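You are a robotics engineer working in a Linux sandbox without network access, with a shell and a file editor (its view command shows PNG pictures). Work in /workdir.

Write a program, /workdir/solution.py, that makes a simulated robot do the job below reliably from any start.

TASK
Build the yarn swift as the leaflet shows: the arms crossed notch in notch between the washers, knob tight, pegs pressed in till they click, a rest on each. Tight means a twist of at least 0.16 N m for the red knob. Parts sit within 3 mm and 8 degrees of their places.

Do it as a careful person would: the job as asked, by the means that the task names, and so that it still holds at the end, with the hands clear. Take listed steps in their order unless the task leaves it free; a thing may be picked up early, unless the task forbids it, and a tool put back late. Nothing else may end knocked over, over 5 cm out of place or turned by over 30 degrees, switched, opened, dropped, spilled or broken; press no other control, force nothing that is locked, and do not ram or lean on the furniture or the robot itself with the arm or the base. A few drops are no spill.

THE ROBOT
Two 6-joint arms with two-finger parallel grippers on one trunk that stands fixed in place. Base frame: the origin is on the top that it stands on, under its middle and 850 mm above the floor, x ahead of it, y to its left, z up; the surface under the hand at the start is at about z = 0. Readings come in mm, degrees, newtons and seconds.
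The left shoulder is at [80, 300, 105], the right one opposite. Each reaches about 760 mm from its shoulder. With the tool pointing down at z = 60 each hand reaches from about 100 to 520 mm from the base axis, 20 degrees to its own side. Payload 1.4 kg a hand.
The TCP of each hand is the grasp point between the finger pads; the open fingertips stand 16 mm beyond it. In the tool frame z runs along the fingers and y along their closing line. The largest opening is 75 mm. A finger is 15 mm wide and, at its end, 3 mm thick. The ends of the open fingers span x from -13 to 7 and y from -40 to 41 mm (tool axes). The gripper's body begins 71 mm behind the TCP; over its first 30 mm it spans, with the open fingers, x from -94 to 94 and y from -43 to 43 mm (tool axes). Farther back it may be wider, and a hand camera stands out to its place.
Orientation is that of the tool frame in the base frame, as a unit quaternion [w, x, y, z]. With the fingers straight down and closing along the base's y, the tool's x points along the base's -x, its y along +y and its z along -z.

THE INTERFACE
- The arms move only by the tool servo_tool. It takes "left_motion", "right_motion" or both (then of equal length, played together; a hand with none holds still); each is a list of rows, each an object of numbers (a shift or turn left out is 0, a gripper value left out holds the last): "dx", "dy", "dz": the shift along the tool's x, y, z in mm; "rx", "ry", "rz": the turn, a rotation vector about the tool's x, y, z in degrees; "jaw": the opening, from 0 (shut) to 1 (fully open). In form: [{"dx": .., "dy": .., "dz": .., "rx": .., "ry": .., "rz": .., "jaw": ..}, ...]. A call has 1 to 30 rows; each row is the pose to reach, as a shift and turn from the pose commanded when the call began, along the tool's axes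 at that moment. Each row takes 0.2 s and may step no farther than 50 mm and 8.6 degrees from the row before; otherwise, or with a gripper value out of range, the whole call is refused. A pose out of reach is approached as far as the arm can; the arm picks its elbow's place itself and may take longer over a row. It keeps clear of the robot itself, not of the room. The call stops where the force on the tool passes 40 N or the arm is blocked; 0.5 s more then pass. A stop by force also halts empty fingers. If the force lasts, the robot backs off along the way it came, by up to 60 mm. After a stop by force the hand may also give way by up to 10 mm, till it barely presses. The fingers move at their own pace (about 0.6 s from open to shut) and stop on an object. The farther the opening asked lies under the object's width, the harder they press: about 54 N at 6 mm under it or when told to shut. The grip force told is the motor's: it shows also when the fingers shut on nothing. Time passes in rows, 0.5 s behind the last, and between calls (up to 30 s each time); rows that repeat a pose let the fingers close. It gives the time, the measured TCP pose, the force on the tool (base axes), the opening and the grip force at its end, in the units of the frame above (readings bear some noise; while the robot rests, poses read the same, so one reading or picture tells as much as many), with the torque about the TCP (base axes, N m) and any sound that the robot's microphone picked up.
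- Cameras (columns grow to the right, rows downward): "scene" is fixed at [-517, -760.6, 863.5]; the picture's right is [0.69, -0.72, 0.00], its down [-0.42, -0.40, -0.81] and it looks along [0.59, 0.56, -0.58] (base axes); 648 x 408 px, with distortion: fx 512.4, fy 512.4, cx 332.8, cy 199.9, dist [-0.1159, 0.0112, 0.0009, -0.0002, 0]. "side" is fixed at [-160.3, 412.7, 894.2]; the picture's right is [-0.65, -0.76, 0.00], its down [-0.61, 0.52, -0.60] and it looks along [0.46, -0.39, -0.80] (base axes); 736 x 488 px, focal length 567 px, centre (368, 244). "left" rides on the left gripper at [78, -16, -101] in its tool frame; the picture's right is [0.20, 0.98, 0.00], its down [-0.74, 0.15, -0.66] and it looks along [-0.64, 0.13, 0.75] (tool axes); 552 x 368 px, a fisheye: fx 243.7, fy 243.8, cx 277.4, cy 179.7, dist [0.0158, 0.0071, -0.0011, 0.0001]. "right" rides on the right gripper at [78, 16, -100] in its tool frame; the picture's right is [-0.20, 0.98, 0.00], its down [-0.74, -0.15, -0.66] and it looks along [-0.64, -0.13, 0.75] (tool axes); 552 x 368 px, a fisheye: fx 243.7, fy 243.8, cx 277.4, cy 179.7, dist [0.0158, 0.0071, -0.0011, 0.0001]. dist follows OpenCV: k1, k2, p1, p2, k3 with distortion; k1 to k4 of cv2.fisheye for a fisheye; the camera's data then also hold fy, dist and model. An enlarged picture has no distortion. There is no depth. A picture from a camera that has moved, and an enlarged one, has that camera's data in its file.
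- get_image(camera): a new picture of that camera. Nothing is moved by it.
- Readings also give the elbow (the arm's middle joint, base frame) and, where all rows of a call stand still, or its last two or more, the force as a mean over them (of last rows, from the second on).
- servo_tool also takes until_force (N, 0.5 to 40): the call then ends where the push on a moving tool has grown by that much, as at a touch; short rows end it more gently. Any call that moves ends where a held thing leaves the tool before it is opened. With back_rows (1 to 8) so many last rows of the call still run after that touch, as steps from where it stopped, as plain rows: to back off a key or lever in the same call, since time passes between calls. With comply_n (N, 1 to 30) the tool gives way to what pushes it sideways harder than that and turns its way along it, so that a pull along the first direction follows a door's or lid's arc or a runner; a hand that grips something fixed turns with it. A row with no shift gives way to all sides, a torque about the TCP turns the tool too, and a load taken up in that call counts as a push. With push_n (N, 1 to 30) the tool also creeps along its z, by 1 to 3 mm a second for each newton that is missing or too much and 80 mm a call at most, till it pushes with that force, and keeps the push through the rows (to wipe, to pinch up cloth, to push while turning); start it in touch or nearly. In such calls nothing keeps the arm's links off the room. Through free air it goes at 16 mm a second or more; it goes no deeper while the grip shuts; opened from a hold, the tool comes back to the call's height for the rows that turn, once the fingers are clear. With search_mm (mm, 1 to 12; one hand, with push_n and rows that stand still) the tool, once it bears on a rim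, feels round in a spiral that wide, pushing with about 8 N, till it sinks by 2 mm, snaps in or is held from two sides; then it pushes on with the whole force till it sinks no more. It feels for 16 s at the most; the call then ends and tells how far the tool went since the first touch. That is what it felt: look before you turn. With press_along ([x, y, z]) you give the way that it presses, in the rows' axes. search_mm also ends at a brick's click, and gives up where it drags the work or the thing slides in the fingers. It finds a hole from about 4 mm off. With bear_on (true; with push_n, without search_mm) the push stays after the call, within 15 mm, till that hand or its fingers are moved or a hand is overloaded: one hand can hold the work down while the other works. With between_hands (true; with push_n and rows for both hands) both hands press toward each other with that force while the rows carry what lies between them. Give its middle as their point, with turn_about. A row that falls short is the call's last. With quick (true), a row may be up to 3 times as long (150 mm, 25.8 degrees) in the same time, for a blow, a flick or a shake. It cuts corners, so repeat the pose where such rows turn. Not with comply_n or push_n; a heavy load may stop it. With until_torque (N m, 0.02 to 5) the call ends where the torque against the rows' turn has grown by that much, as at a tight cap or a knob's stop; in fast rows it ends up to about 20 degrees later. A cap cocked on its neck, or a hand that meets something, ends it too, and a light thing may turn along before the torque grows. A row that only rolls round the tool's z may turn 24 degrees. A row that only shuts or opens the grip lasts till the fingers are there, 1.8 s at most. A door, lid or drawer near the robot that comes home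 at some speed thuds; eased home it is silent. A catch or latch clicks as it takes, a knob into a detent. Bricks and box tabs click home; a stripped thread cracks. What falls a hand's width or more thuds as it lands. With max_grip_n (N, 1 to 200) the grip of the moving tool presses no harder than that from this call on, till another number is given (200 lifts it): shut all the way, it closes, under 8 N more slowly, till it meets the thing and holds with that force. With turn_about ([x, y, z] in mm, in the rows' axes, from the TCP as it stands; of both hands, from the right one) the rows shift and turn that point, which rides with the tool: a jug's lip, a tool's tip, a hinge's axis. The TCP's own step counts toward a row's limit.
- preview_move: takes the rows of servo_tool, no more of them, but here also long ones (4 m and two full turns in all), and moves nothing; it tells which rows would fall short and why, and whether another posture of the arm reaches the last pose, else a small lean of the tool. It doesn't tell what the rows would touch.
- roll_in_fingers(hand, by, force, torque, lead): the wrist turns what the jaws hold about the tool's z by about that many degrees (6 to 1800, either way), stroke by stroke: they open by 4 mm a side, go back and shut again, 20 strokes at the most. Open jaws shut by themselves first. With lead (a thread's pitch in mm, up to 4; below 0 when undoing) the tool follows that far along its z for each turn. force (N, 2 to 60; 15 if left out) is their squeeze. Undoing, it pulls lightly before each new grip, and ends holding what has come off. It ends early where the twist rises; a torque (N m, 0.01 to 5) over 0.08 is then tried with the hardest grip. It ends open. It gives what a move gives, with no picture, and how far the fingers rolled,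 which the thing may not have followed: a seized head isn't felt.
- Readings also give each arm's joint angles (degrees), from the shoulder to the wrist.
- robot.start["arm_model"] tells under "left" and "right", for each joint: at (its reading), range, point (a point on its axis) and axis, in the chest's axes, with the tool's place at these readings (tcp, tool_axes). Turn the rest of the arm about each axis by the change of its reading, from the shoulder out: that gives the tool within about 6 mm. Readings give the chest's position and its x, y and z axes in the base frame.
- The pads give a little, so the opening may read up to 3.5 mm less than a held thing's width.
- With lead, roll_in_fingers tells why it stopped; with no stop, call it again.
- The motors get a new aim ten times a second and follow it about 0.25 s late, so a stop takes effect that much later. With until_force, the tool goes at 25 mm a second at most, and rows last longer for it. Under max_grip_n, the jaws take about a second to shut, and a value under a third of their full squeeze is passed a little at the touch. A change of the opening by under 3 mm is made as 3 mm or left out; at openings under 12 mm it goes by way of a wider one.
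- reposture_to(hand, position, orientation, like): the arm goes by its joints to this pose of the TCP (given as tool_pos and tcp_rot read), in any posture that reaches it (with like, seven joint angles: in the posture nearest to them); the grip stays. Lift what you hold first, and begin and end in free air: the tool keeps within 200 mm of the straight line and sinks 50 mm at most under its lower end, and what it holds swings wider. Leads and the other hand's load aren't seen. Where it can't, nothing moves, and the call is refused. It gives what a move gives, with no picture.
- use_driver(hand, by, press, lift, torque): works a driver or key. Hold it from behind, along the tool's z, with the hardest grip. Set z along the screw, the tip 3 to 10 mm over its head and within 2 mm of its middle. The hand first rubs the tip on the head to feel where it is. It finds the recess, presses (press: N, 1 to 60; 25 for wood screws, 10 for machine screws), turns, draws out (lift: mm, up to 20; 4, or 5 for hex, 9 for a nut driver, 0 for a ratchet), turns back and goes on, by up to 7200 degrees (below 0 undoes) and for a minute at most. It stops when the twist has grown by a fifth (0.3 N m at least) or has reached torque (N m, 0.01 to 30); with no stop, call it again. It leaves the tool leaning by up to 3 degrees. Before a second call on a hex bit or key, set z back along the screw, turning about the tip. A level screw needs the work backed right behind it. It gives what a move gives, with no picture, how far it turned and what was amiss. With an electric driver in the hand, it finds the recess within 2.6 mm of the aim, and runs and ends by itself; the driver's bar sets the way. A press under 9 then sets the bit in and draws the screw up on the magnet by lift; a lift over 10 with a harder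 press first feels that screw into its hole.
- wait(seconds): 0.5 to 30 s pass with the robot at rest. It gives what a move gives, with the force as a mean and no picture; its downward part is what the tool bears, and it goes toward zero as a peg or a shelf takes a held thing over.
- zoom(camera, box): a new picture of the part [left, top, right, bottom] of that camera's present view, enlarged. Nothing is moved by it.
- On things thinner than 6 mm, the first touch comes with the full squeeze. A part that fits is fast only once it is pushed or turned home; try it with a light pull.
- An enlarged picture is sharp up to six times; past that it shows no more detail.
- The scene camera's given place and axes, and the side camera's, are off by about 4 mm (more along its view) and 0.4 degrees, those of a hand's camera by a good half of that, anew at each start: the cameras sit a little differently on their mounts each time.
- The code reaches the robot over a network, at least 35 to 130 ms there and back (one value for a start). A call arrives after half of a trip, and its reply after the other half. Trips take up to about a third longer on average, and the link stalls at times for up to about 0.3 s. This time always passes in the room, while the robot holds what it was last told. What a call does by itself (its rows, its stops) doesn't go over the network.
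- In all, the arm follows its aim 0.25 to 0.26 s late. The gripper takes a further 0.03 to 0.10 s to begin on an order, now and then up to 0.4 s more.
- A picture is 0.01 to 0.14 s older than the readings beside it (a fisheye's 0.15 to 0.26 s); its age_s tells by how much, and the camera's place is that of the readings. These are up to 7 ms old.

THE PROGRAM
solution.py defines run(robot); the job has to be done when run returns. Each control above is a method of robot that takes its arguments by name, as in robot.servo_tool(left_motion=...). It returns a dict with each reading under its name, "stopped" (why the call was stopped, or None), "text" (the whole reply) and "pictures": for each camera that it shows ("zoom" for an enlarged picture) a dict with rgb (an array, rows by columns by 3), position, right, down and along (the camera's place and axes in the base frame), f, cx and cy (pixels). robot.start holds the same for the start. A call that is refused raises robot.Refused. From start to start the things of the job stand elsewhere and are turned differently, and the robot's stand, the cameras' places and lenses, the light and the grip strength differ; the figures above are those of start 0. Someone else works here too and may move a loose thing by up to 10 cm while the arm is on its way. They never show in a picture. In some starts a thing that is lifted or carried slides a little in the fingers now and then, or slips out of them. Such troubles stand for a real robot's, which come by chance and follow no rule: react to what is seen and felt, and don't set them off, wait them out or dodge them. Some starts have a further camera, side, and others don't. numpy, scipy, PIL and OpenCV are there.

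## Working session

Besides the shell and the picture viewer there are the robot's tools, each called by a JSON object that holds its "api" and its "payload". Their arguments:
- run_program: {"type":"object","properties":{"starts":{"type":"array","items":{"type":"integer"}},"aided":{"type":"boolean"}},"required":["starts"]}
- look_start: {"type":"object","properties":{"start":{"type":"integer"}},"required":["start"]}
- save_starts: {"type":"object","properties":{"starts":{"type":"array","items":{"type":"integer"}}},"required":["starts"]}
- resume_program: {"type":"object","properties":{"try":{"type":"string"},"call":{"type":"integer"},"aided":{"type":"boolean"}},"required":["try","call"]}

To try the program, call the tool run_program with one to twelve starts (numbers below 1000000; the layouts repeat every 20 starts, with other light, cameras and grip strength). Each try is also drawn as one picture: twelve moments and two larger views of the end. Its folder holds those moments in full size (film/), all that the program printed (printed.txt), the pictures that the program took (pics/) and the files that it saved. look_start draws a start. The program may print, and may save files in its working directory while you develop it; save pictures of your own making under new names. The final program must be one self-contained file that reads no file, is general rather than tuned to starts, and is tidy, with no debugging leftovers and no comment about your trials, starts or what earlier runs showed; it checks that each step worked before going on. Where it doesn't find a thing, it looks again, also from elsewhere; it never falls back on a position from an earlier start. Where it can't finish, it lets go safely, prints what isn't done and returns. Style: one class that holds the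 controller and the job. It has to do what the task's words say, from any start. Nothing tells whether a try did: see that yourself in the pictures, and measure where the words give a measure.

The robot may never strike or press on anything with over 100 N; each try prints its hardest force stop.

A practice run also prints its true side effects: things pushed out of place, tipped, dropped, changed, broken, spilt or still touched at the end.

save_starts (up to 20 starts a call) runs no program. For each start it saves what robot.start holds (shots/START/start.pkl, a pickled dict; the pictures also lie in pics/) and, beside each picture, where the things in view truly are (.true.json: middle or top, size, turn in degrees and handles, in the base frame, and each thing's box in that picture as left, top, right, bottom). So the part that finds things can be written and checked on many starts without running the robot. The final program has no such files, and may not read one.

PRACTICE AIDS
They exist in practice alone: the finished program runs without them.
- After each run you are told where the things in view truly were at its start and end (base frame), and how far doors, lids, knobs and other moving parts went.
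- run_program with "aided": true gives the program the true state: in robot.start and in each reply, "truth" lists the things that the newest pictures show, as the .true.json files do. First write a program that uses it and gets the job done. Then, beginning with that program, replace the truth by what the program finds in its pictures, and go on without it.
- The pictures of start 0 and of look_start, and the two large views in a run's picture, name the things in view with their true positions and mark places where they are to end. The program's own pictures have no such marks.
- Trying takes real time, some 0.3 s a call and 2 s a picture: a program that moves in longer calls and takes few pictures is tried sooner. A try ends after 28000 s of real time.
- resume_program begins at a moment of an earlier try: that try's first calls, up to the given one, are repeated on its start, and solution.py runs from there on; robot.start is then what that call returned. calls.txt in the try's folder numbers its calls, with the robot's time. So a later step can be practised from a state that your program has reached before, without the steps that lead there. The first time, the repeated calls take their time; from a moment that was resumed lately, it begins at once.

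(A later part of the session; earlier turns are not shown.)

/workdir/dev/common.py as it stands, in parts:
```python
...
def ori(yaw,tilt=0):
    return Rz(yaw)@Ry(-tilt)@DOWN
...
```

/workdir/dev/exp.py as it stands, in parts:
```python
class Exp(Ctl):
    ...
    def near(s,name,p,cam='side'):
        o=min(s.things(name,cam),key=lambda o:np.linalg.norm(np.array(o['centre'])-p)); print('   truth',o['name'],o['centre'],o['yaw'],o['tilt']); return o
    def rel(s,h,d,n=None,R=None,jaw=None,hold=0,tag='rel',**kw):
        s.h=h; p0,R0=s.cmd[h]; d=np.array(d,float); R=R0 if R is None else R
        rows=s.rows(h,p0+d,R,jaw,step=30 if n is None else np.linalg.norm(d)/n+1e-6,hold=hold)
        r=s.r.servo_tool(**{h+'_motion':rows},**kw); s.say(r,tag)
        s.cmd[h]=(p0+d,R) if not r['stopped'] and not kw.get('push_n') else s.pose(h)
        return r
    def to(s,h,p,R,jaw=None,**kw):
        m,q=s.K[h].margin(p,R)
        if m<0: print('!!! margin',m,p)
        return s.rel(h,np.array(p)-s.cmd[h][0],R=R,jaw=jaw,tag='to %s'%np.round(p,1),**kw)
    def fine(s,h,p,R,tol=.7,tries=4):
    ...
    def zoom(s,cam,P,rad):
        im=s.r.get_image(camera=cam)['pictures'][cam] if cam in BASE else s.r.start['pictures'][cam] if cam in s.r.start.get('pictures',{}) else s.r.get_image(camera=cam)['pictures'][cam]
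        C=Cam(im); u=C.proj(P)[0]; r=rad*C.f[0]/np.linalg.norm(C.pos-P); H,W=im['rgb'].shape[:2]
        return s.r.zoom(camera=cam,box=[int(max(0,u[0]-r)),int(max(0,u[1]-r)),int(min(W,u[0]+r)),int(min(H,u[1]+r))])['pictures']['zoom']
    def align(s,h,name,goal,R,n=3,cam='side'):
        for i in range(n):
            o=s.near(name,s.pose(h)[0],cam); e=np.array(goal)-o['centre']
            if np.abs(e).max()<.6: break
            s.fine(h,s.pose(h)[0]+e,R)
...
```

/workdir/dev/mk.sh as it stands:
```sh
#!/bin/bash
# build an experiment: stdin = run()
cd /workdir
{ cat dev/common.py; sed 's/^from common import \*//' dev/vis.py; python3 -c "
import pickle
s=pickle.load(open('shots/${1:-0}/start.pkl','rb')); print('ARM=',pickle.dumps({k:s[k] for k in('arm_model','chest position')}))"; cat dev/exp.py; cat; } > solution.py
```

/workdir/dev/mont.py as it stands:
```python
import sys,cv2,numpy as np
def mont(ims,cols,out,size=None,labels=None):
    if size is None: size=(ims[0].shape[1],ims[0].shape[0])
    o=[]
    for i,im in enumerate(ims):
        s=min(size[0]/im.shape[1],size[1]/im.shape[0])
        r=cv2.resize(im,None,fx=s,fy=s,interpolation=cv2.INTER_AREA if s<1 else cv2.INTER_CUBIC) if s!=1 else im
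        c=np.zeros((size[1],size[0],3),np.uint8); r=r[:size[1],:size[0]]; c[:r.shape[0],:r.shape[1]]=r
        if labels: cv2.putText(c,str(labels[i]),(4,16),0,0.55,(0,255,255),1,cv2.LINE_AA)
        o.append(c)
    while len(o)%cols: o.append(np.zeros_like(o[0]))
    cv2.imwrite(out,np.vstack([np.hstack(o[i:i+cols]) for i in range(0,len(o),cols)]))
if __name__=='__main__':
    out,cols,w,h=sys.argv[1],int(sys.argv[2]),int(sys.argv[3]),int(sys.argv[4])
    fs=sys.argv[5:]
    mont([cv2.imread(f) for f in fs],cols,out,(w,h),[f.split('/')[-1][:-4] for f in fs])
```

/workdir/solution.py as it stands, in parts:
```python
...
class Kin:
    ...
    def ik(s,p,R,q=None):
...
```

```bash
cd /workdir; cat dev/vis.py; tail -60 solution.py; cat runs/009_start0/calls.txt | tail -30
```

```text
from common import *
from scipy.optimize import least_squares
def rv2R(v): return cv2.Rodrigues(np.asarray(v,float))[0]
class Cam:
    def __init__(s,p):
        s.rgb=p.get('rgb'); s.pos=np.array(p['position'],float)
        U,_,V=np.linalg.svd(np.array([p['right'],p['down'],p['along']],float).T); s.R=U@V
        s.f=np.array([p['f'],p.get('fy',p['f'])]); s.c=np.array([p['cx'],p['cy']])
        s.model=p.get('model'); s.k=np.array(p.get('dist',[0]*5),float)
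    def pc(s,X):
        X=np.atleast_2d(X); k=s.k
        if s.model=='fisheye':
            r=np.hypot(X[:,0],X[:,1])+1e-9; t=np.arctan2(r,X[:,2]); t2=t*t
            u=X[:,:2]*(t*(1+t2*(k[0]+t2*(k[1]+t2*(k[2]+t2*k[3]))))/r)[:,None]
        else:
            u=X[:,:2]/np.maximum(X[:,2:],1e-3)
            if s.model:
                x,y=u.T; r2=x*x+y*y; g=1+r2*(k[0]+r2*(k[1]+r2*k[4]))
                u=np.c_[x*g+2*k[2]*x*y+k[3]*(r2+2*x*x),y*g+k[2]*(r2+2*y*y)+2*k[3]*x*y]
        return u*s.f+s.c
    def proj(s,P,pos=None,R=None):
        return s.pc((np.atleast_2d(P)-(s.pos if pos is None else pos))@(s.R if R is None else R))
def circle(c,r,n=40,a0=0,a1=360):
    a=np.radians(a0+(a1-a0)*(np.arange(n)+.5)/n)
    return np.array(c)+r*np.c_[np.cos(a),np.sin(a),0*a],np.c_[-np.sin(a),np.cos(a),0*a]
def line(a,b,n=20):
    a=np.array(a,float); b=np.array(b,float); t=(np.arange(n)+.5)/n
    return a+(b-a)*t[:,None],np.tile((b-a)/np.linalg.norm(b-a),(n,1))
def cat(L): return np.vstack([l[0] for l in L]),np.vstack([l[1] for l in L])
def prep(rgb,sig=0.7):
    return cv2.GaussianBlur(np.sqrt(rgb.astype(np.float32)+4)*16,(0,0),sig)
def profiles(img,u,nrm,rng,st=0.5):
    t=np.arange(-rng,rng+1e-6,st)
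    m=(u[:,None]+nrm[:,None]*t[None,:,None]).astype(np.float32)
    return cv2.remap(img,m[...,0],m[...,1],cv2.INTER_LINEAR,borderMode=cv2.BORDER_REPLICATE),t
def normals(cam,P,T,pos=None,R=None):
    u=cam.proj(P,pos,R); d=cam.proj(P+T*.1,pos,R)-u; d/=np.linalg.norm(d,axis=1)[:,None]+1e-12
    return u,np.c_[d[:,1],-d[:,0]]
def find_edges(img,u,nrm,rng,thr=4):
    pr,t=profiles(img,u,nrm,rng+1)
    g=np.linalg.norm(pr[:,2:]-pr[:,:-2],axis=2); t=t[1:-1]
    pk=(g[:,1:-1]>=g[:,2:])&(g[:,1:-1]>g[:,:-2])
    sc=np.where(pk,np.minimum(g[:,1:-1],25)*np.exp(-.5*(t[1:-1]/(rng*.8))**2),0)
    i=sc.argmax(1)+1; n=np.arange(len(u)); a,b,c=g[n,i-1],g[n,i],g[n,i+1]
    off=t[i]+.5*.5*(a-c)/np.minimum(a-2*b+c,-1e-6)
    H,W=img.shape[:2]
    ok=(sc.max(1)>thr)&(u[:,0]>2)&(u[:,0]<W-3)&(u[:,1]>2)&(u[:,1]<H-3)
    return off,ok
def draw(cam,P,pos=None,R=None,sc=2,im=None,col=(0,255,0)):
    if im is None: im=cv2.resize(cam.rgb[...,::-1],None,fx=sc,fy=sc,interpolation=cv2.INTER_CUBIC)
    for x,y in (cam.proj(P,pos,R)+.5)*sc-.5:
        if abs(x)<5000 and abs(y)<5000: cv2.circle(im,(int(round(x)),int(round(y))),1,col,-1)
    return im
def fitpose(cam,model,pivot,rngs=(12,8,5,3,2,1.5),x0=None,mask=None):
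    img=prep(cam.rgb); x=np.zeros(6) if x0 is None else np.array(x0,float)
    def pose(x):
        R=rv2R(np.radians(x[3:])); return pivot+x[:3]+R@(cam.pos-pivot),R@cam.R
    for rng in rngs:
        P,T=model(pose(x)[0])
        u,n=normals(cam,P,T,*pose(x)); off,ok=find_edges(img,u,n,rng)
        if mask is not None: ok&=mask[np.clip(u[:,1].astype(int),0,mask.shape[0]-1),np.clip(u[:,0].astype(int),0,mask.shape[1]-1)]
        tg=u+n*off[:,None]
        f=lambda x: np.r_[((cam.proj(P[ok],*pose(x))-tg[ok])*n[ok]).sum(1),x/np.r_[10,10,10,5,5,5]*.3]
        r=least_squares(f,x,loss='cauchy',f_scale=rng/5); x=r.x
    res=r.fun[:-6]
    return x,pose(x),np.median(np.abs(res)),(np.abs(res)<.5).sum(),P[ok][np.abs(res)<.5]
def fitgen(cams,model,x0,sig,rngs=(12,8,5,3,2,1.5),thr=4):
    """model(x,i,cam)->(P,T) in world"""
    imgs=[prep(c.rgb) for c in cams]; x0=np.array(x0,float); x=x0.copy()
    for rng in rngs:
        D=[]
        for i,c in enumerate(cams):
            P,T=model(x,i,c); u,n=normals(c,P,T); off,ok=find_edges(imgs[i],u,n,rng,thr); D.append((u+n*off[:,None],n,ok))
        def f(x): return np.concatenate([((c.proj(model(x,i,c)[0])-D[i][0])*D[i][1]).sum(1)[D[i][2]] for i,c in enumerate(cams)]+[(x-x0)/sig*.3])
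        r=least_squares(f,x,loss='cauchy',f_scale=rng/5); x=r.x
    res=r.fun[:-len(x)]
    return x,np.median(np.abs(res)),(np.abs(res)<.5).mean()
def side(c,p,r0,z0,r1,z1,n=12):
    a=np.arctan2(c[1]-p[1],c[0]-p[0]); d=np.hypot(c[1]-p[1],c[0]-p[0]); rc=r0+(r1-r0)*(c[2]-z0)/(z1-z0); b=np.arccos(np.clip(rc/d,-1,1))
    return [line([p[0]+r0*np.cos(t),p[1]+r0*np.sin(t),z0],[p[0]+r1*np.cos(t),p[1]+r1*np.sin(t),z1],n) for t in(a-b,a+b)]
def arc(c,p,r,z,which,n=30,m=80):
    a=np.degrees(np.arctan2(c[1]-p[1],c[0]-p[0]))+(180 if which=='far' else 0)
    return circle([p[0],p[1],z],r,n,a-m,a+m)
        r=s.r.get_image(camera=cam); return [o for o in r['truth'] if name in o['name']]
    def near(s,name,p,cam='side'):
        o=min(s.things(name,cam),key=lambda o:np.linalg.norm(np.array(o['centre'])-p)); print('   truth',o['name'],o['centre'],o['yaw'],o['tilt']); return o
    def rel(s,h,d,n=None,R=None,jaw=None,hold=0,tag='rel',**kw):
        s.h=h; p0,R0=s.cmd[h]; d=np.array(d,float); R=R0 if R is None else R
        rows=s.rows(h,p0+d,R,jaw,step=30 if n is None else np.linalg.norm(d)/n+1e-6,hold=hold)
        r=s.r.servo_tool(**{h+'_motion':rows},**kw); s.say(r,tag)
        s.cmd[h]=(p0+d,R) if not r['stopped'] and not kw.get('push_n') else s.pose(h)
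        return r
    def to(s,h,p,R,jaw=None,**kw):
        m,q=s.K[h].margin(p,R)
        if m<0: print('!!! margin',m,p)
        return s.rel(h,np.array(p)-s.cmd[h][0],R=R,jaw=jaw,tag='to %s'%np.round(p,1),**kw)
    def fine(s,h,p,R,tol=.7,tries=4):
        K=s.K[h]; s.h=h; p=np.array(p,float)
        qd=K.ik(p,R)[0]; up=K.ik(p+[0,0,8],R,qd)[0]-qd
        sg=np.where(up>=0,1,-1); back=up+sg*np.array([1,1.7,1.7,1.7,1.7,1.4])
        off=-sg*np.array([.36,.8,.65,.65,.73,.55])
        for i in range(tries):
            qs=[qd+off+back*a for a in(.5,1,1,.83,.66,.5,.37,.24,.13,.06,0,0)]
            rows=[s.rows(h,*K.fk(q),step=999,astep=99)[0] for q in qs]
            r=s.r.servo_tool(**{h+'_motion':rows}); s.last=r; s.cmd[h]=K.fk(qs[-1])
            pm,Rm=s.pose(h); e=pm-p; print('   fine',np.round(e,1),np.round(Rot.from_matrix(Rm@R.T).as_rotvec(degrees=True),1))
            if np.linalg.norm(e[:2])<tol and abs(e[2])<1: break
            off+=(qd-K.ik(pm,Rm,qd)[0])*(1 if i==0 else .6)
    def zoom(s,cam,P,rad):
        im=s.r.get_image(camera=cam)['pictures'][cam] if cam in BASE else s.r.start['pictures'][cam] if cam in s.r.start.get('pictures',{}) else s.r.get_image(camera=cam)['pictures'][cam]
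        C=Cam(im); u=C.proj(P)[0]; r=rad*C.f[0]/np.linalg.norm(C.pos-P); H,W=im['rgb'].shape[:2]
        return s.r.zoom(camera=cam,box=[int(max(0,u[0]-r)),int(max(0,u[1]-r)),int(min(W,u[0]+r)),int(min(H,u[1]+r))])['pictures']['zoom']
    def align(s,h,name,goal,R,n=3,cam='side'):
        for i in range(n):
            o=s.near(name,s.pose(h)[0],cam); e=np.array(goal)-o['centre']
            if np.abs(e).max()<.6: break
            s.fine(h,s.pose(h)[0]+e,R)
    def pickarm(s,name):
        h='left'
        for k in range(3):
            s.to(h,[300,230,120],ori(-80,25),jaw=.65)
            o=s.near(name,[320,285,17],h); a=np.radians(o['yaw']); p=np.array(o['centre'])+28*np.array([np.cos(a),np.sin(a),0]); R=ori(o['yaw'],25)
            s.to(h,p+[0,0,60],R); s.fine(h,p-R@[0,0,10],R,tol=1.5)
            s.rel(h,[0,0,0],jaw=0,hold=3,max_grip_n=200); s.rel(h,[0,0,50]); s.rel(h,[0,0,50],hold=2); s.near(name,[320,285,60],h)
            if s.last['left_width']>25 and s.last['left_grasp_force']>10: return
def run(robot):
    c=Exp(robot); h='left'; S=np.array([285,-20.])
    c.pickarm('dark')
    R=ori(-100,25); c.to(h,[281,-45,140],R)
    c.align(h,'dark',[285,-20,114],R,cam=h,n=2)
    c.zoom(h,[285,-20,100],45); robot.get_image(camera=h); c.zoom('scene',[285,-20,100],60)
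    for i in range(5):
        c.rel(h,[0,0,-9.5],n=5,until_force=8); c.near('dark',[285,-20,100],h)
    c.rel(h,[0,0,0],jaw=.65,hold=2); c.rel(h,[0,0,70]); o=c.near('dark',[285,-20,100],h); c.near('base',[285,-20,100],h)
    c.pickarm('pale')
    c.rel(h,[-30,-30,10]); c.to(h,[320,100,140],ori(-50,25)); R=ori(o['yaw']+90,25); c.to(h,[310,-24,140],R)
    o2=c.near('pale',[285,-20,100],h); R=Rz(o['yaw']+90-o2['yaw'])@R
    c.align(h,'pale',[285,-20,114],R,cam=h,n=2)
    c.zoom(h,[285,-20,100],45); c.zoom('scene',[285,-20,100],60)
    for i in range(5):
        c.rel(h,[0,0,-9.5],n=5,until_force=8); c.near('pale',[285,-20,100],h)
    c.rel(h,[0,0,0],jaw=.65,hold=2); c.rel(h,[0,0,70]); c.near('pale',[285,-20,100],h); c.near('dark',[285,-20,100],h); c.near('base',[285,-20,100],h)
    c.zoom('scene',[285,-20,70],100)
22 31.9 s servo_tool
23 31.9 s get_image
24 32.1 s zoom
25 32.2 s zoom
26 33.8 s servo_tool
27 33.9 s get_image
28 35.5 s servo_tool
29 35.6 s get_image
30 37.2 s servo_tool
31 37.3 s get_image
32 39.0 s servo_tool
33 39.1 s get_image
34 40.7 s servo_tool
35 40.8 s get_image
36 42.6 s servo_tool
37 43.8 s servo_tool
38 44.0 s get_image
39 44.1 s get_image
40 45.9 s servo_tool
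41 47.5 s servo_tool
42 50.5 s servo_tool
43 53.5 s servo_tool
44 56.6 s servo_tool
45 59.6 s servo_tool
46 61.2 s servo_tool
47 62.3 s servo_tool
48 62.4 s get_image
49 63.2 s servo_tool
50 66.1 s servo_tool
51 66.2 s get_image
```

View /workdir/start0/pics/000_scene.png

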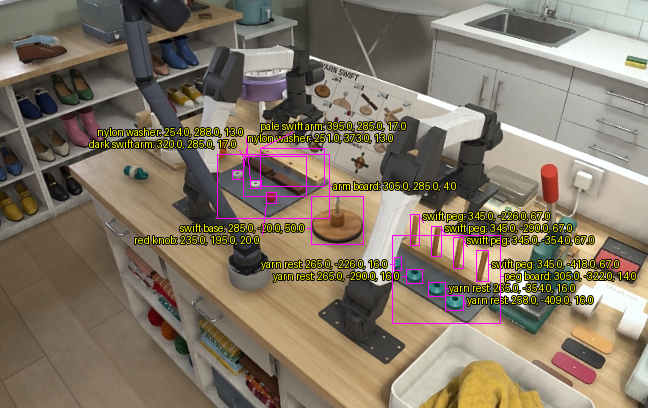

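{"api": "resume_program", "payload": {"try": "runs/009_start0", "call": 51, "aided": true}}

```text
start 0: the program ran to its end; ended at 183 s after 85 calls; force stops 0; side effects: none; picture: runs/010_start0/film.png
truly, at the start (base frame, mm): swift base middle [285.0, -20.0, 50.0], turned 0.0 degrees; dark swift arm middle [320.0, 285.0, 17.0], turned -90.0 degrees; nylon washer middle [251.0, 373.0, 13.0], turned -90.0 degrees; yarn rest middle [265.0, -226.0, 16.0], turned -90.0 degrees; yarn rest middle [265.0, -290.0, 16.0], turned -90.0 degrees; pale swift arm middle [395.0, 285.0, 17.0], turned -90.0 degrees; nylon washer middle [254.0, 288.0, 13.0], turned -18.0 degrees; yarn rest middle [265.0, -354.0, 16.0], turned -90.0 degrees; yarn rest middle [258.0, -409.0, 16.0], turned -15.0 degrees; swift peg middle [345.0, -226.0, 67.0], turned -90.0 degrees; swift peg middle [345.0, -290.0, 67.0], turned -90.0 degrees; swift peg middle [345.0, -354.0, 67.0], turned -90.0 degrees; swift peg middle [345.0, -418.0, 67.0], turned -90.0 degrees; red knob middle [235.0, 195.0, 20.0], turned -90.0 degrees; peg board middle [305.0, -322.0, 14.0], turned -90.0 degrees; arm board middle [305.0, 285.0, 4.0], turned -90.0 degrees
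truly, at the end (base frame, mm): swift base middle [285.0, -20.0, 50.0], turned 0.0 degrees; dark swift arm middle [285.0, -20.0, 68.0], turned -99.0 degrees; nylon washer middle [251.0, 373.0, 13.0], turned -90.0 degrees; yarn rest middle [265.0, -226.0, 16.0], turned -90.0 degrees; yarn rest middle [265.0, -290.0, 16.0], turned -90.0 degrees; pale swift arm middle [285.0, -19.0, 68.0], turned -9.0 degrees; nylon washer middle [285.0, -20.0, 55.0], turned -14.0 degrees; yarn rest middle [265.0, -354.0, 16.0], turned -90.0 degrees; yarn rest middle [258.0, -409.0, 16.0], turned -15.0 degrees; swift peg middle [345.0, -226.0, 67.0], turned -90.0 degrees; swift peg middle [345.0, -290.0, 67.0], turned -90.0 degrees; swift peg middle [345.0, -354.0, 67.0], turned -90.0 degrees; swift peg middle [345.0, -418.0, 67.0], turned -90.0 degrees; red knob middle [235.0, 195.0, 20.0], turned -90.0 degrees; peg board middle [305.0, -322.0, 14.0], turned -90.0 degrees; label printer power switch middle [590.0, -260.0, 73.0], turned to -7.0 degrees (shut -7.0, open 7.0)
truly, parts that move: label printer power switch turns from -7 (shut) to 7 (open) degrees: -7 at the start, -7 to -7 on the way, -7 at the end
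0.2]
   fine [ 0.4 -0.1 -0.4] [-0.3  0.1  0.1]
rel t 137.7 {'left_mean force': [-0.44, -0.69, 3.24], 'right_mean force': [0.15, 0.01, 0.01]} ('l', [395.3, 261.1, 25.2], [0.1, -1.7, 3.3], [0.24, 0.1, -0.03], 29.4, 54.0)
rel t 138.7 {} ('l', [396.4, 261.1, 57.0], [-0.1, -0.8, -2.6], [0.03, -0.05, 0.0], 29.4, 53.9)
rel t 140.1 {'left_mean force': [-0.04, -0.27, -2.89], 'right_mean force': [0.43, 0.32, 0.16]} ('l', [392.1, 260.1, 108.8], [-0.9, 0.8, -3.3], [0.06, -0.04, -0.01], 29.4, 53.9)
   truth pale swift arm [391.0, 285.0, 100.0] -90.0 2
rel t 141.2 {} ('l', [365.3, 231.5, 125.9], [4.5, 2.0, 2.1], [0.07, -0.02, 0.0], 29.4, 53.6)
to [320 100 140] t 143.1 {} ('l', [312.1, 103.4, 136.2], [2.3, -0.9, -0.7], [0.03, 0.04, 0.0], 29.4, 54.0)
to [310 -24 140] t 144.9 {} ('l', [307.9, -27.0, 137.6], [-2.5, 4.4, -3.9], [-0.04, -0.05, -0.05], 29.4, 53.9)
   truth pale swift arm [281.0, -22.0, 125.0] -11.0 0
   truth pale swift arm [280.0, -21.0, 125.0] -11.0 1
   fine [-3.9  1.7 -1.9] [1.7 1.3 0.2]
   fine [ 0.6  0.7 -6.6] [ 0.8 -0.1  0.2]
   fine [ 0.7 -0.9 -1.7] [ 0.   0.1 -0. ]
   fine [ 0.1  0.1 -0.7] [-0.1  0.1 -0.1]
   truth pale swift arm [287.0, -24.0, 113.0] -9.0 1
   fine [-1.7  3.  -2.4] [1.7 0.8 0.4]
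   fine [-1.2 -0.2 -5.3] [ 0.5  0.5 -0.1]
   fine [-0.5 -0.2 -1.7] [ 0.2  0.4 -0.2]
   fine [ 0.2 -0.1 -1.3] [ 0.2 -0.2  0. ]
rel t 171.5 {} ('l', [311.0, -22.1, 117.3], [4.1, -5.1, 1.5], [0.04, 0.06, -0.06], 29.4, 53.9)
   truth pale swift arm [285.0, -20.0, 104.0] -9.0 1
rel t 173.2 {} ('l', [310.2, -21.9, 107.9], [3.7, -5.6, 1.0], [0.06, 0.07, -0.03], 29.4, 54.2)
   truth pale swift arm [285.0, -20.0, 95.0] -9.0 1
rel t 174.9 {} ('l', [309.9, -21.5, 98.7], [3.4, -4.7, 1.5], [0.01, 0.1, -0.04], 29.4, 53.9)
   truth pale swift arm [284.0, -19.0, 86.0] -9.0 1
rel t 176.6 {} ('l', [310.5, -21.4, 92.7], [3.4, -3.3, 1.0], [0.06, 0.07, -0.04], 29.4, 53.5)
   truth pale swift arm [285.0, -19.0, 80.0] -9.0 2
rel t 178.3 {} ('l', [310.5, -21.5, 89.8], [2.5, -4.5, 5.5], [0.06, 0.24, 0.03], 29.4, 53.8)
   truth pale swift arm [285.0, -20.0, 77.0] -9.0 2
rel t 180.7 {'left_mean force': [0.06, -0.21, 0.07], 'right_mean force': [-0.06, 0.03, -0.31]} ('l', [310.7, -21.4, 89.9], [-0.7, 0.1, -0.2], [-0.02, 0.02, 0.0], 48.4, 0.1)
rel t 181.9 {} ('l', [316.2, -30.0, 160.2], [-0.5, 3.9, -2.0], [-0.09, -0.01, -0.04], 48.4, 0.1)
   truth pale swift arm [285.0, -19.0, 68.0] -9.0 0
   truth dark swift arm [285.0, -20.0, 68.0] -99.0 0
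   truth swift base [285.0, -20.0, 50.0] 0.0 0
```

View /workdir/runs/010_start0/film.png

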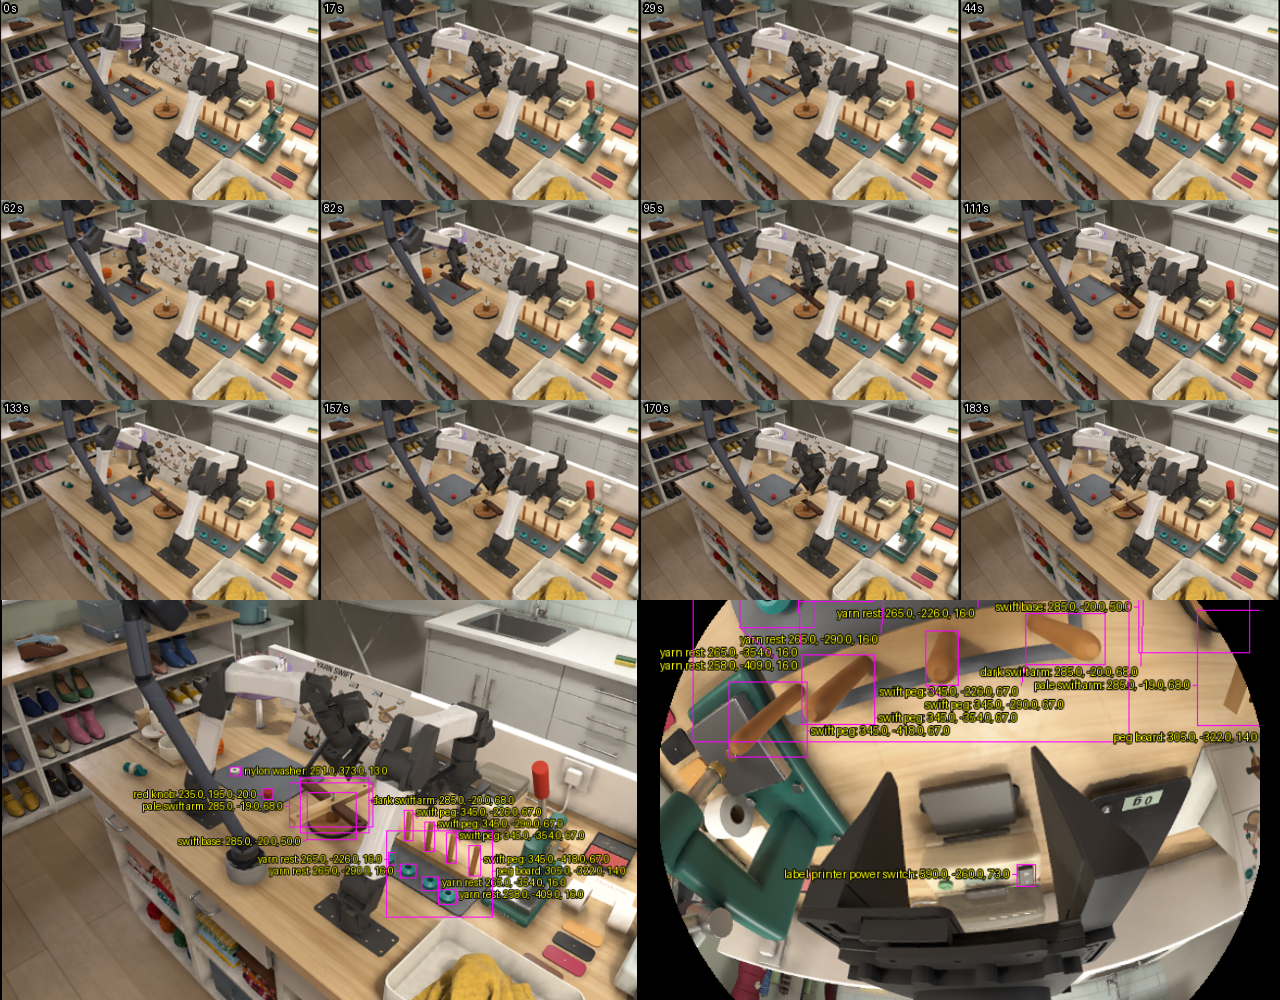

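```bash
cd /workdir; cat runs/010_start0/printed.txt | cut -c1-250; ls runs/010_start0/pics; tail -3 runs/010_start0/calls.txt
```

```text
to [300 230 120] t 68.8 {} ('l', [305.9, 233.5, 126.9], [4.0, -0.3, 1.4], [0.04, -0.05, 0.07], 48.4, 0.0)
   truth dark swift arm [319.0, 282.0, 17.0] -90.0 0
to [319. 254.  77.] t 69.9 {} ('l', [312.1, 259.1, 87.9], [1.1, 0.1, 1.3], [0.05, 0.08, 0.05], 48.4, 0.2)
   fine [-4.7  4.6  4.8] [1.3 0.5 0.2]
   fine [-0.1  0.8 -1.1] [0.3 0.1 0.1]
   fine [ 1.  -0.1 -0.6] [-0.1 -0.   0.3]
rel t 80.6 {'left_mean force': [-0.33, -0.73, 3.04], 'right_mean force': [0.1, -0.1, 0.16]} ('l', [320.0, 258.0, 25.4], [-1.0, -0.6, 3.2], [0.18, -0.04, 0.08], 29.4, 54.7)
rel t 81.6 {} ('l', [322.5, 257.9, 63.4], [-0.9, -1.0, -2.4], [0.06, -0.06, 0.03], 29.4, 54.4)
rel t 83.0 {'left_mean force': [-0.08, -0.12, -3.04], 'right_mean force': [-0.39, 0.12, 0.14]} ('l', [319.7, 258.1, 112.4], [-0.7, 0.2, -4.6], [0.05, -0.03, 0.05], 29.4, 54.1)
   truth dark swift arm [319.0, 282.0, 103.0] -90.0 2
to [281 -45 140] t 86.0 {} ('l', [279.5, -43.4, 135.5], [-3.3, 3.9, -4.5], [-0.09, -0.02, -0.01], 29.4, 54.1)
   truth dark swift arm [281.0, -21.0, 123.0] -100.0 1
   fine [-2.   2.4  0.1] [1.2 0.8 0.4]
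   fine [-0.4  0.4 -4.2] [0.8 0.4 0.1]
   fine [ 0.3  0.5 -6.1] [ 0.5  0.3 -0.1]
   fine [ 0.4  0.  -1.8] [ 0.2  0.2 -0. ]
   truth dark swift arm [284.0, -21.0, 112.0] -100.0 1
   fine [-1.8  2.3 -2.6] [1.6 0.7 0.5]
   fine [-0.3 -0.3 -4.7] [ 0.6  0.6 -0.2]
   fine [ 0.1  0.1 -2.4] [ 0.6  0.3 -0.2]
   fine [ 0.1  0.4 -1.1] [0.2 0.1 0.3]
rel t 112.5 {} ('l', [284.2, -40.5, 116.7], [3.4, -4.9, 2.0], [0.05, 0.01, 0.06], 29.4, 53.9)
   truth dark swift arm [285.0, -19.0, 104.0] -100.0 1
rel t 114.2 {} ('l', [284.4, -40.5, 108.1], [2.2, -5.5, 1.8], [0.09, 0.03, 0.06], 29.4, 53.9)
   truth dark swift arm [285.0, -19.0, 95.0] -100.0 0
rel t 116.0 {} ('l', [283.8, -41.0, 99.9], [3.0, -4.2, 1.5], [0.04, 0.05, 0.06], 29.4, 53.9)
   truth dark swift arm [285.0, -20.0, 87.0] -100.0 0
rel t 117.7 {} ('l', [283.5, -41.1, 90.2], [3.3, -4.2, 0.7], [0.07, 0.03, 0.06], 29.4, 53.6)
   truth dark swift arm [285.0, -19.0, 77.0] -100.0 0
rel t 119.4 {} ('l', [283.5, -40.9, 82.1], [2.6, -5.3, 0.3], [0.07, 0.05, 0.07], 29.4, 54.3)
   truth dark swift arm [285.0, -19.0, 69.0] -100.0 0
rel t 121.4 {'left_mean force': [0.25, -0.07, 0.13], 'right_mean force': [-0.06, -0.22, 0.01]} ('l', [282.7, -41.5, 81.6], [0.1, -0.7, -0.2], [-0.01, 0.0, -0.01], 48.4, 0.1)
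rel t 122.6 {} ('l', [289.9, -47.7, 148.5], [-1.1, 0.5, -2.3], [-0.06, -0.05, 0.02], 48.4, 0.1)
   truth dark swift arm [285.0, -19.0, 68.0] -100.0 0
   truth swift base [285.0, -20.0, 50.0] 0.0 0
to [300 230 120] t 125.4 {} ('l', [304.4, 232.4, 123.4], [3.0, -1.2, 1.8], [0.03, -0.04, 0.03], 48.4, 0.2)
   truth pale swift arm [395.0, 285.0, 17.0] -90.0 0
to [395. 257.  77.] t 126.9 {} ('l', [381.9, 261.7, 77.6], [-3.4, -0.5, -2.1], [0.05, 0.11, 0.06], 48.4, 0.0)
   fine [-5.7  5.5  4.7] [1.7 0.6 0.3]
   fine [ 0.6  0.2 -1.2] [-0.  -0.1  0.2]
   fine [ 0.4 -0.1 -0.4] [-0.3  0.1  0.1]
rel t 137.7 {'left_mean force': [-0.44, -0.69, 3.24], 'right_mean force': [0.15, 0.01, 0.01]} ('l', [395.3, 261.1, 25.2], [0.1, -1.7, 3.3], [0.24, 0.1, -0.03], 29.4, 54.0)
rel t 138.7 {} ('l', [396.4, 261.1, 57.0], [-0.1, -0.8, -2.6], [0.03, -0.05, 0.0], 29.4, 53.9)
rel t 140.1 {'left_mean force': [-0.04, -0.27, -2.89], 'right_mean force': [0.43, 0.32, 0.16]} ('l', [392.1, 260.1, 108.8], [-0.9, 0.8, -3.3], [0.06, -0.04, -0.01], 29.4, 53.9)
   truth pale swift arm [391.0, 285.0, 100.0] -90.0 2
rel t 141.2 {} ('l', [365.3, 231.5, 125.9], [4.5, 2.0, 2.1], [0.07, -0.02, 0.0], 29.4, 53.6)
to [320 100 140] t 143.1 {} ('l', [312.1, 103.4, 136.2], [2.3, -0.9, -0.7], [0.03, 0.04, 0.0], 29.4, 54.0)
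to [310 -24 140] t 144.9 {} ('l', [307.9, -27.0, 137.6], [-2.5, 4.4, -3.9], [-0.04, -0.05, -0.05], 29.4, 53.9)
   truth pale swift arm [281.0, -22.0, 125.0] -11.0 0
   truth pale swift arm [280.0, -21.0, 125.0] -11.0 1
   fine [-3.9  1.7 -1.9] [1.7 1.3 0.2]
   fine [ 0.6  0.7 -6.6] [ 0.8 -0.1  0.2]
   fine [ 0.7 -0.9 -1.7] [ 0.   0.1 -0. ]
   fine [ 0.1  0.1 -0.7] [-0.1  0.1 -0.1]
   truth pale swift arm [287.0, -24.0, 113.0] -9.0 1
   fine [-1.7  3.  -2.4] [1.7 0.8 0.4]
   fine [-1.2 -0.2 -5.3] [ 0.5  0.5 -0.1]
   fine [-0.5 -0.2 -1.7] [ 0.2  0.4 -0.2]
   fine [ 0.2 -0.1 -1.3] [ 0.2 -0.2  0. ]
rel t 171.5 {} ('l', [311.0, -22.1, 117.3], [4.1, -5.1, 1.5], [0.04, 0.06, -0.06], 29.4, 53.9)
   truth pale swift arm [285.0, -20.0, 104.0] -9.0 1
rel t 173.2 {} ('l', [310.2, -21.9, 107.9], [3.7, -5.6, 1.0], [0.06, 0.07, -0.03], 29.4, 54.2)
   truth pale swift arm [285.0, -20.0, 95.0] -9.0 1
rel t 174.9 {} ('l', [309.9, -21.5, 98.7], [3.4, -4.7, 1.5], [0.01, 0.1, -0.04], 29.4, 53.9)
   truth pale swift arm [284.0, -19.0, 86.0] -9.0 1
rel t 176.6 {} ('l', [310.5, -21.4, 92.7], [3.4, -3.3, 1.0], [0.06, 0.07, -0.04], 29.4, 53.5)
   truth pale swift arm [285.0, -19.0, 80.0] -9.0 2
rel t 178.3 {} ('l', [310.5, -21.5, 89.8], [2.5, -4.5, 5.5], [0.06, 0.24, 0.03], 29.4, 53.8)
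   truth pale swift arm [285.0, -20.0, 77.0] -9.0 2
rel t 180.7 {'left_mean force': [0.06, -0.21, 0.07], 'right_mean force': [-0.06, 0.03, -0.31]} ('l', [310.7, -21.4, 89.9], [-0.7, 0.1, -0.2], [-0.02, 0.02, 0.0], 48.4, 0.1)
rel t 181.9 {} ('l', [316.2, -30.0, 160.2], [-0.5, 3.9, -2.0], [-0.09, -0.01, -0.04], 48.4, 0.1)
   truth pale swift arm [285.0, -19.0, 68.0] -9.0 0
   truth dark swift arm [285.0, -20.0, 68.0] -99.0 0
   truth swift base [285.0, -20.0, 50.0] 0.0 0
063_left.json
063_left.png
066_left.json
066_left.png
076_left.json
076_left.png
078_left.json
078_left.png
085_left.json
085_left.png
092_left.json
092_left.png
093_zoom.json
093_zoom.png
094_left.json
094_left.png
095_scene.json
095_scene.png
096_zoom.json
096_zoom.png
098_left.json
098_left.png
100_left.json
100_left.png
102_left.json
102_left.png
105_left.json
105_left.png
107_left.json
107_left.png
110_left.json
110_left.png
111_left.json
111_left.png
114_left.json
114_left.png
124_left.json
124_left.png
128_left.json
128_left.png
129_left.json
129_left.png
136_left.json
136_left.png
142_left.json
142_left.png
143_zoom.json
143_zoom.png
144_scene.json
144_scene.png
145_zoom.json
145_zoom.png
147_left.json
147_left.png
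149_left.json
149_left.png
151_left.json
151_left.png
153_left.json
153_left.png
155_left.json
155_left.png
159_left.json
159_left.png
160_left.json
160_left.png
161_left.json
161_left.png
162_scene.json
162_scene.png
163_zoom.json
163_zoom.png
134 182.2 s get_image
135 182.3 s get_image
136 182.5 s zoom
```

```bash
cd /workdir; P=runs/010_start0/pics; python3 dev/mont.py /tmp/m.png 3 552 400 $P/094_left.png $P/093_zoom.png $P/110_left.png $P/142_left.png $P/143_zoom.png $P/159_left.png $P/096_zoom.png $P/145_zoom.png $P/163_zoom.png
```

```text
(no output)
```

View /tmp/m.png

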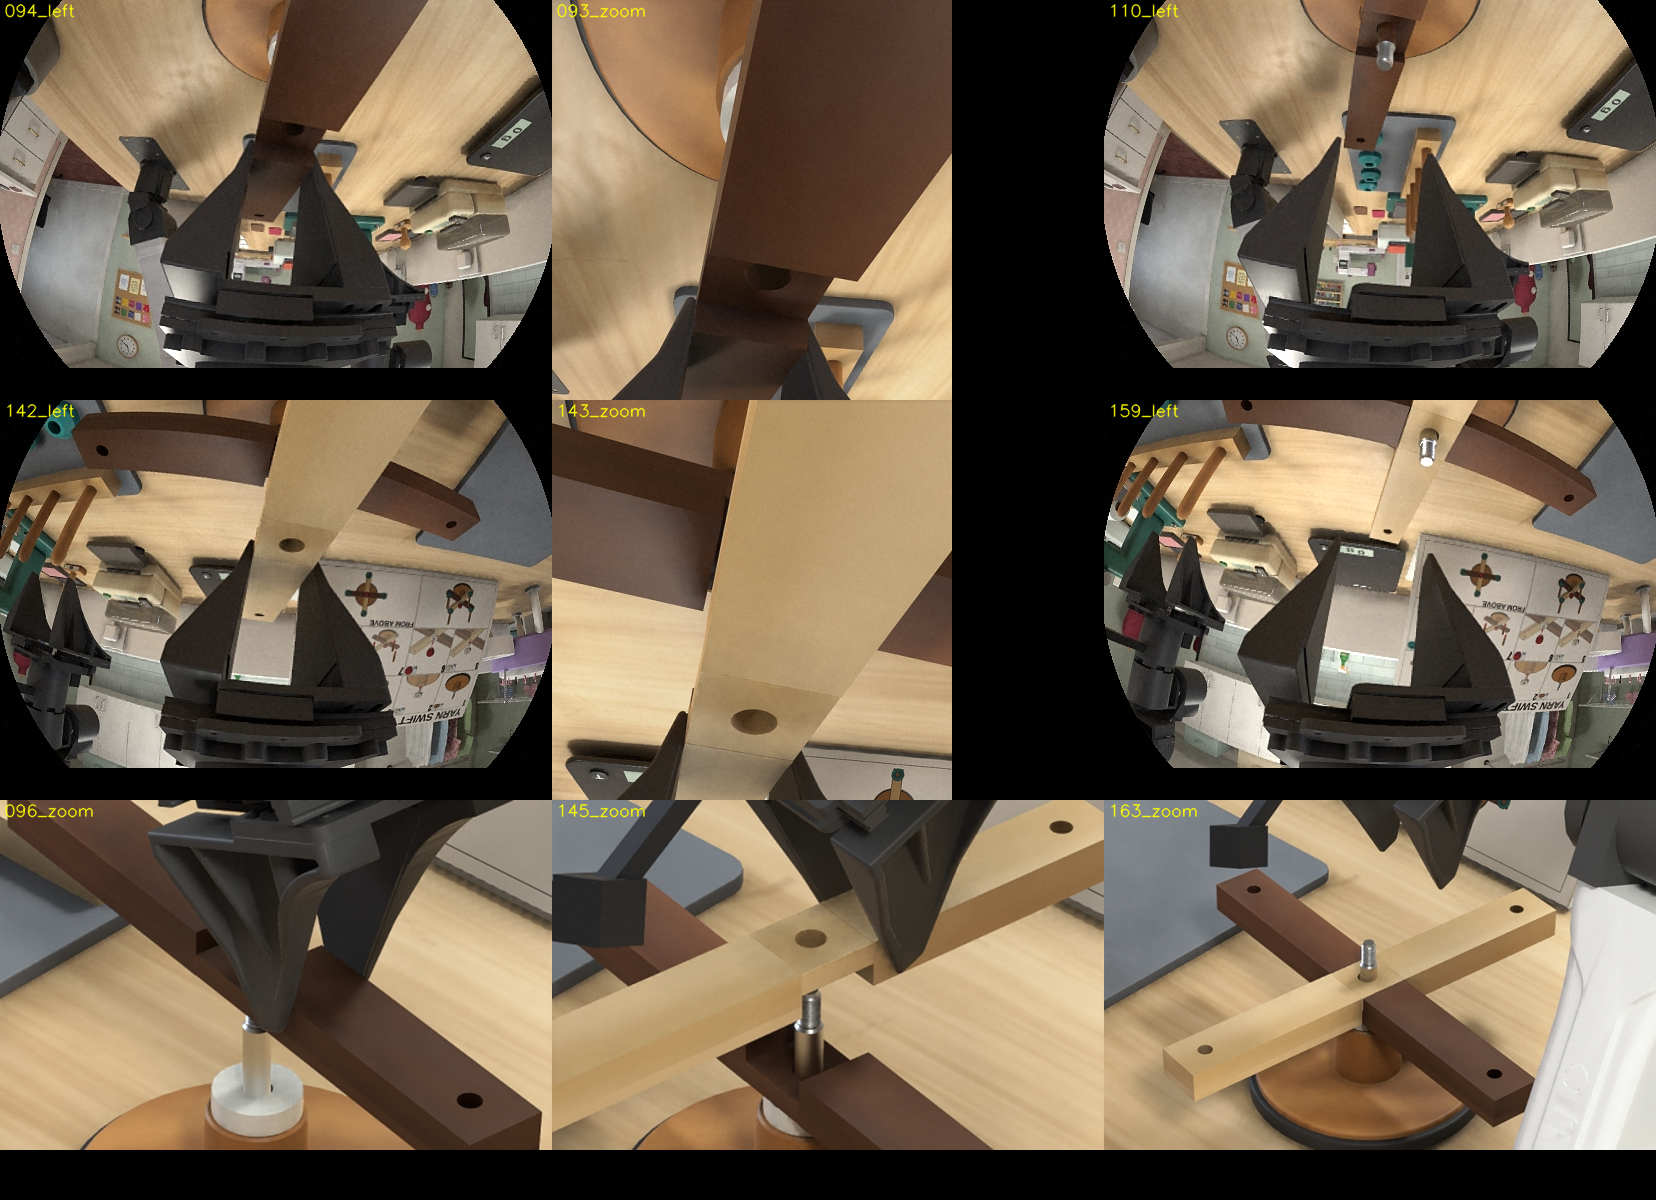

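```bash
cd /workdir
dev/mk.sh <<'EOF'
def run(robot):
    c=Exp(robot); h='left'
    R=ori(-60,20); c.to(h,[300,150,160],R); c.to(h,[250,350,100],R,jaw=.65)
    o=c.near('washer',[251,373,13],h); p=np.array(o['centre'])+[0,0,.5]-R@[0,0,12]
    c.fine(h,p,R,tol=1.5); c.rel(h,[0,0,0],jaw=0,hold=4,max_grip_n=30); c.rel(h,[0,0,100])
    R=ori(-55,20); c.to(h,[270,150,150],R); c.to(h,[281,-14,135],R)
    c.align(h,'washer',[285,-20,110],R,cam=h,n=2)
    c.zoom(h,[285,-20,100],45)
    for i in range(3):
        c.rel(h,[0,0,-9.],n=5,until_force=8); c.near('washer',[285,-20,100],h)
    c.rel(h,[0,0,0],jaw=.65,hold=2); c.rel(h,[0,0,50]); c.near('washer',[285,-20,100],h)
    R=ori(-50,20); c.to(h,[230,150,150],R); c.to(h,[230,200,90],R)
    o=c.near('knob',[235,195,20],h); c.zoom(h,o['centre'],40); p=np.array(o['centre'])+[0,0,2]-R@[0,0,6]
    c.fine(h,p,R,tol=1.5); c.rel(h,[0,0,0],jaw=0,hold=4,max_grip_n=30); c.rel(h,[0,0,100]); 
    o=c.near('knob',[235,195,100],h); c.zoom(h,o['centre'],40); c.zoom('scene',o['centre'],40)
    c.to(h,[250,100,150],R); c.to(h,[281,-14,140],R)
    c.align(h,'knob',[285,-20,120],R,cam=h,n=2)
    c.zoom(h,[285,-20,100],45);c.zoom('scene',[285,-20,100],45)
    for i in range(6):
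        r=c.rel(h,[0,0,-4.],n=3,until_force=8); c.near('knob',[285,-20,100],h)
        if r['stopped']: break
    c.zoom('scene',[285,-20,100],45)
    c.rel(h,[0,0,0],jaw=.65,hold=2); c.rel(h,[0,0,50]); c.near('knob',[285,-20,100],h)
    c.zoom('scene',[285,-20,100],45); c.zoom(h,[285,-20,100],45)
EOF
```

```text
(no output)
```

{"api": "resume_program", "payload": {"try": "runs/010_start0", "call": 132, "aided": true}}

```text
start 0: the program crashed; ended at 187 s after 4 calls; force stops 0; side effects: none; picture: runs/011_start0/film.png
truly, at the start (base frame, mm): swift base middle [285.0, -20.0, 50.0], turned 0.0 degrees; dark swift arm middle [320.0, 285.0, 17.0], turned -90.0 degrees; nylon washer middle [251.0, 373.0, 13.0], turned -90.0 degrees; yarn rest middle [265.0, -226.0, 16.0], turned -90.0 degrees; yarn rest middle [265.0, -290.0, 16.0], turned -90.0 degrees; pale swift arm middle [395.0, 285.0, 17.0], turned -90.0 degrees; nylon washer middle [254.0, 288.0, 13.0], turned -18.0 degrees; yarn rest middle [265.0, -354.0, 16.0], turned -90.0 degrees; yarn rest middle [258.0, -409.0, 16.0], turned -15.0 degrees; swift peg middle [345.0, -226.0, 67.0], turned -90.0 degrees; swift peg middle [345.0, -290.0, 67.0], turned -90.0 degrees; swift peg middle [345.0, -354.0, 67.0], turned -90.0 degrees; swift peg middle [345.0, -418.0, 67.0], turned -90.0 degrees; red knob middle [235.0, 195.0, 20.0], turned -90.0 degrees; peg board middle [305.0, -322.0, 14.0], turned -90.0 degrees; arm board middle [305.0, 285.0, 4.0], turned -90.0 degrees
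truly, at the end (base frame, mm): swift base middle [285.0, -20.0, 50.0], turned 0.0 degrees; dark swift arm middle [285.0, -20.0, 68.0], turned -100.0 degrees; nylon washer middle [251.0, 373.0, 12.0], turned -90.0 degrees; yarn rest middle [265.0, -226.0, 16.0], turned -90.0 degrees; yarn rest middle [265.0, -290.0, 16.0], turned -90.0 degrees; pale swift arm middle [285.0, -20.0, 68.0], turned -10.0 degrees; nylon washer middle [285.0, -20.0, 55.0], turned -15.0 degrees; yarn rest middle [265.0, -354.0, 16.0], turned -90.0 degrees; yarn rest middle [258.0, -409.0, 16.0], turned -15.0 degrees; swift peg middle [345.0, -226.0, 67.0], turned -90.0 degrees; swift peg middle [345.0, -290.0, 67.0], turned -90.0 degrees; swift peg middle [345.0, -354.0, 67.0], turned -90.0 degrees; swift peg middle [345.0, -418.0, 67.0], turned -90.0 degrees; red knob middle [235.0, 195.0, 20.0], turned -90.0 degrees; arm board middle [305.0, 285.0, 4.0], turned -90.0 degrees; peg board middle [305.0, -322.0, 14.0], turned -90.0 degrees
truly, parts that move: label printer power switch turns from -7 (shut) to 7 (open) degrees: -7 at the start, -7 to -7 on the way, -7 at the end
to [300 150 160] t 184.7 {} ('l', [303.5, 148.9, 161.9], [3.3, -1.3, 2.4], [-0.02, -0.06, 0.03], 48.4, 0.1)
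to [250 350 100] t 187.1 {} ('l', [252.0, 355.9, 112.1], [0.5, -1.3, 2.0], [0.05, -0.04, 0.03], 48.4, 0.0)
   truth nylon washer [251.0, 373.0, 12.0] -90.0 0
Traceback (most recent call last):
  File "solution.py", line 212, in run
    c.fine(h,p,R,tol=1.5); c.rel(h,[0,0,0],jaw=0,hold=4,max_grip_n=30); c.rel(h,[0,0,100])
    ~~~~~~^^^^^^^^^^^^^^^
  File "solution.py", line 187, in fine
    r=s.r.servo_tool(**{h+'_motion':rows}); s.last=r; s.cmd[h]=K.fk(qs[-1])
Refused: row 1 steps farther than a row can; nothing moved
```

```bash
cd /workdir; python3 - <<'EOF'
s=open('dev/exp.py').read()
s=s.replace("        qd=K.ik(p,R)[0]; up=","        if np.linalg.norm(s.cmd[h][0]-p)>30 or np.abs(s.cmd[h][1]-R).max()>.06: s.to(h,p+[0,0,20],R)\n        qd=K.ik(p,R)[0]; up=")
open('dev/exp.py','w').write(s)
src=open('solution.py').read(); open('/tmp/run.py','w').write(src[src.index('def run(robot)'):])
EOF
dev/mk.sh < /tmp/run.py
```

```text
(no output)
```

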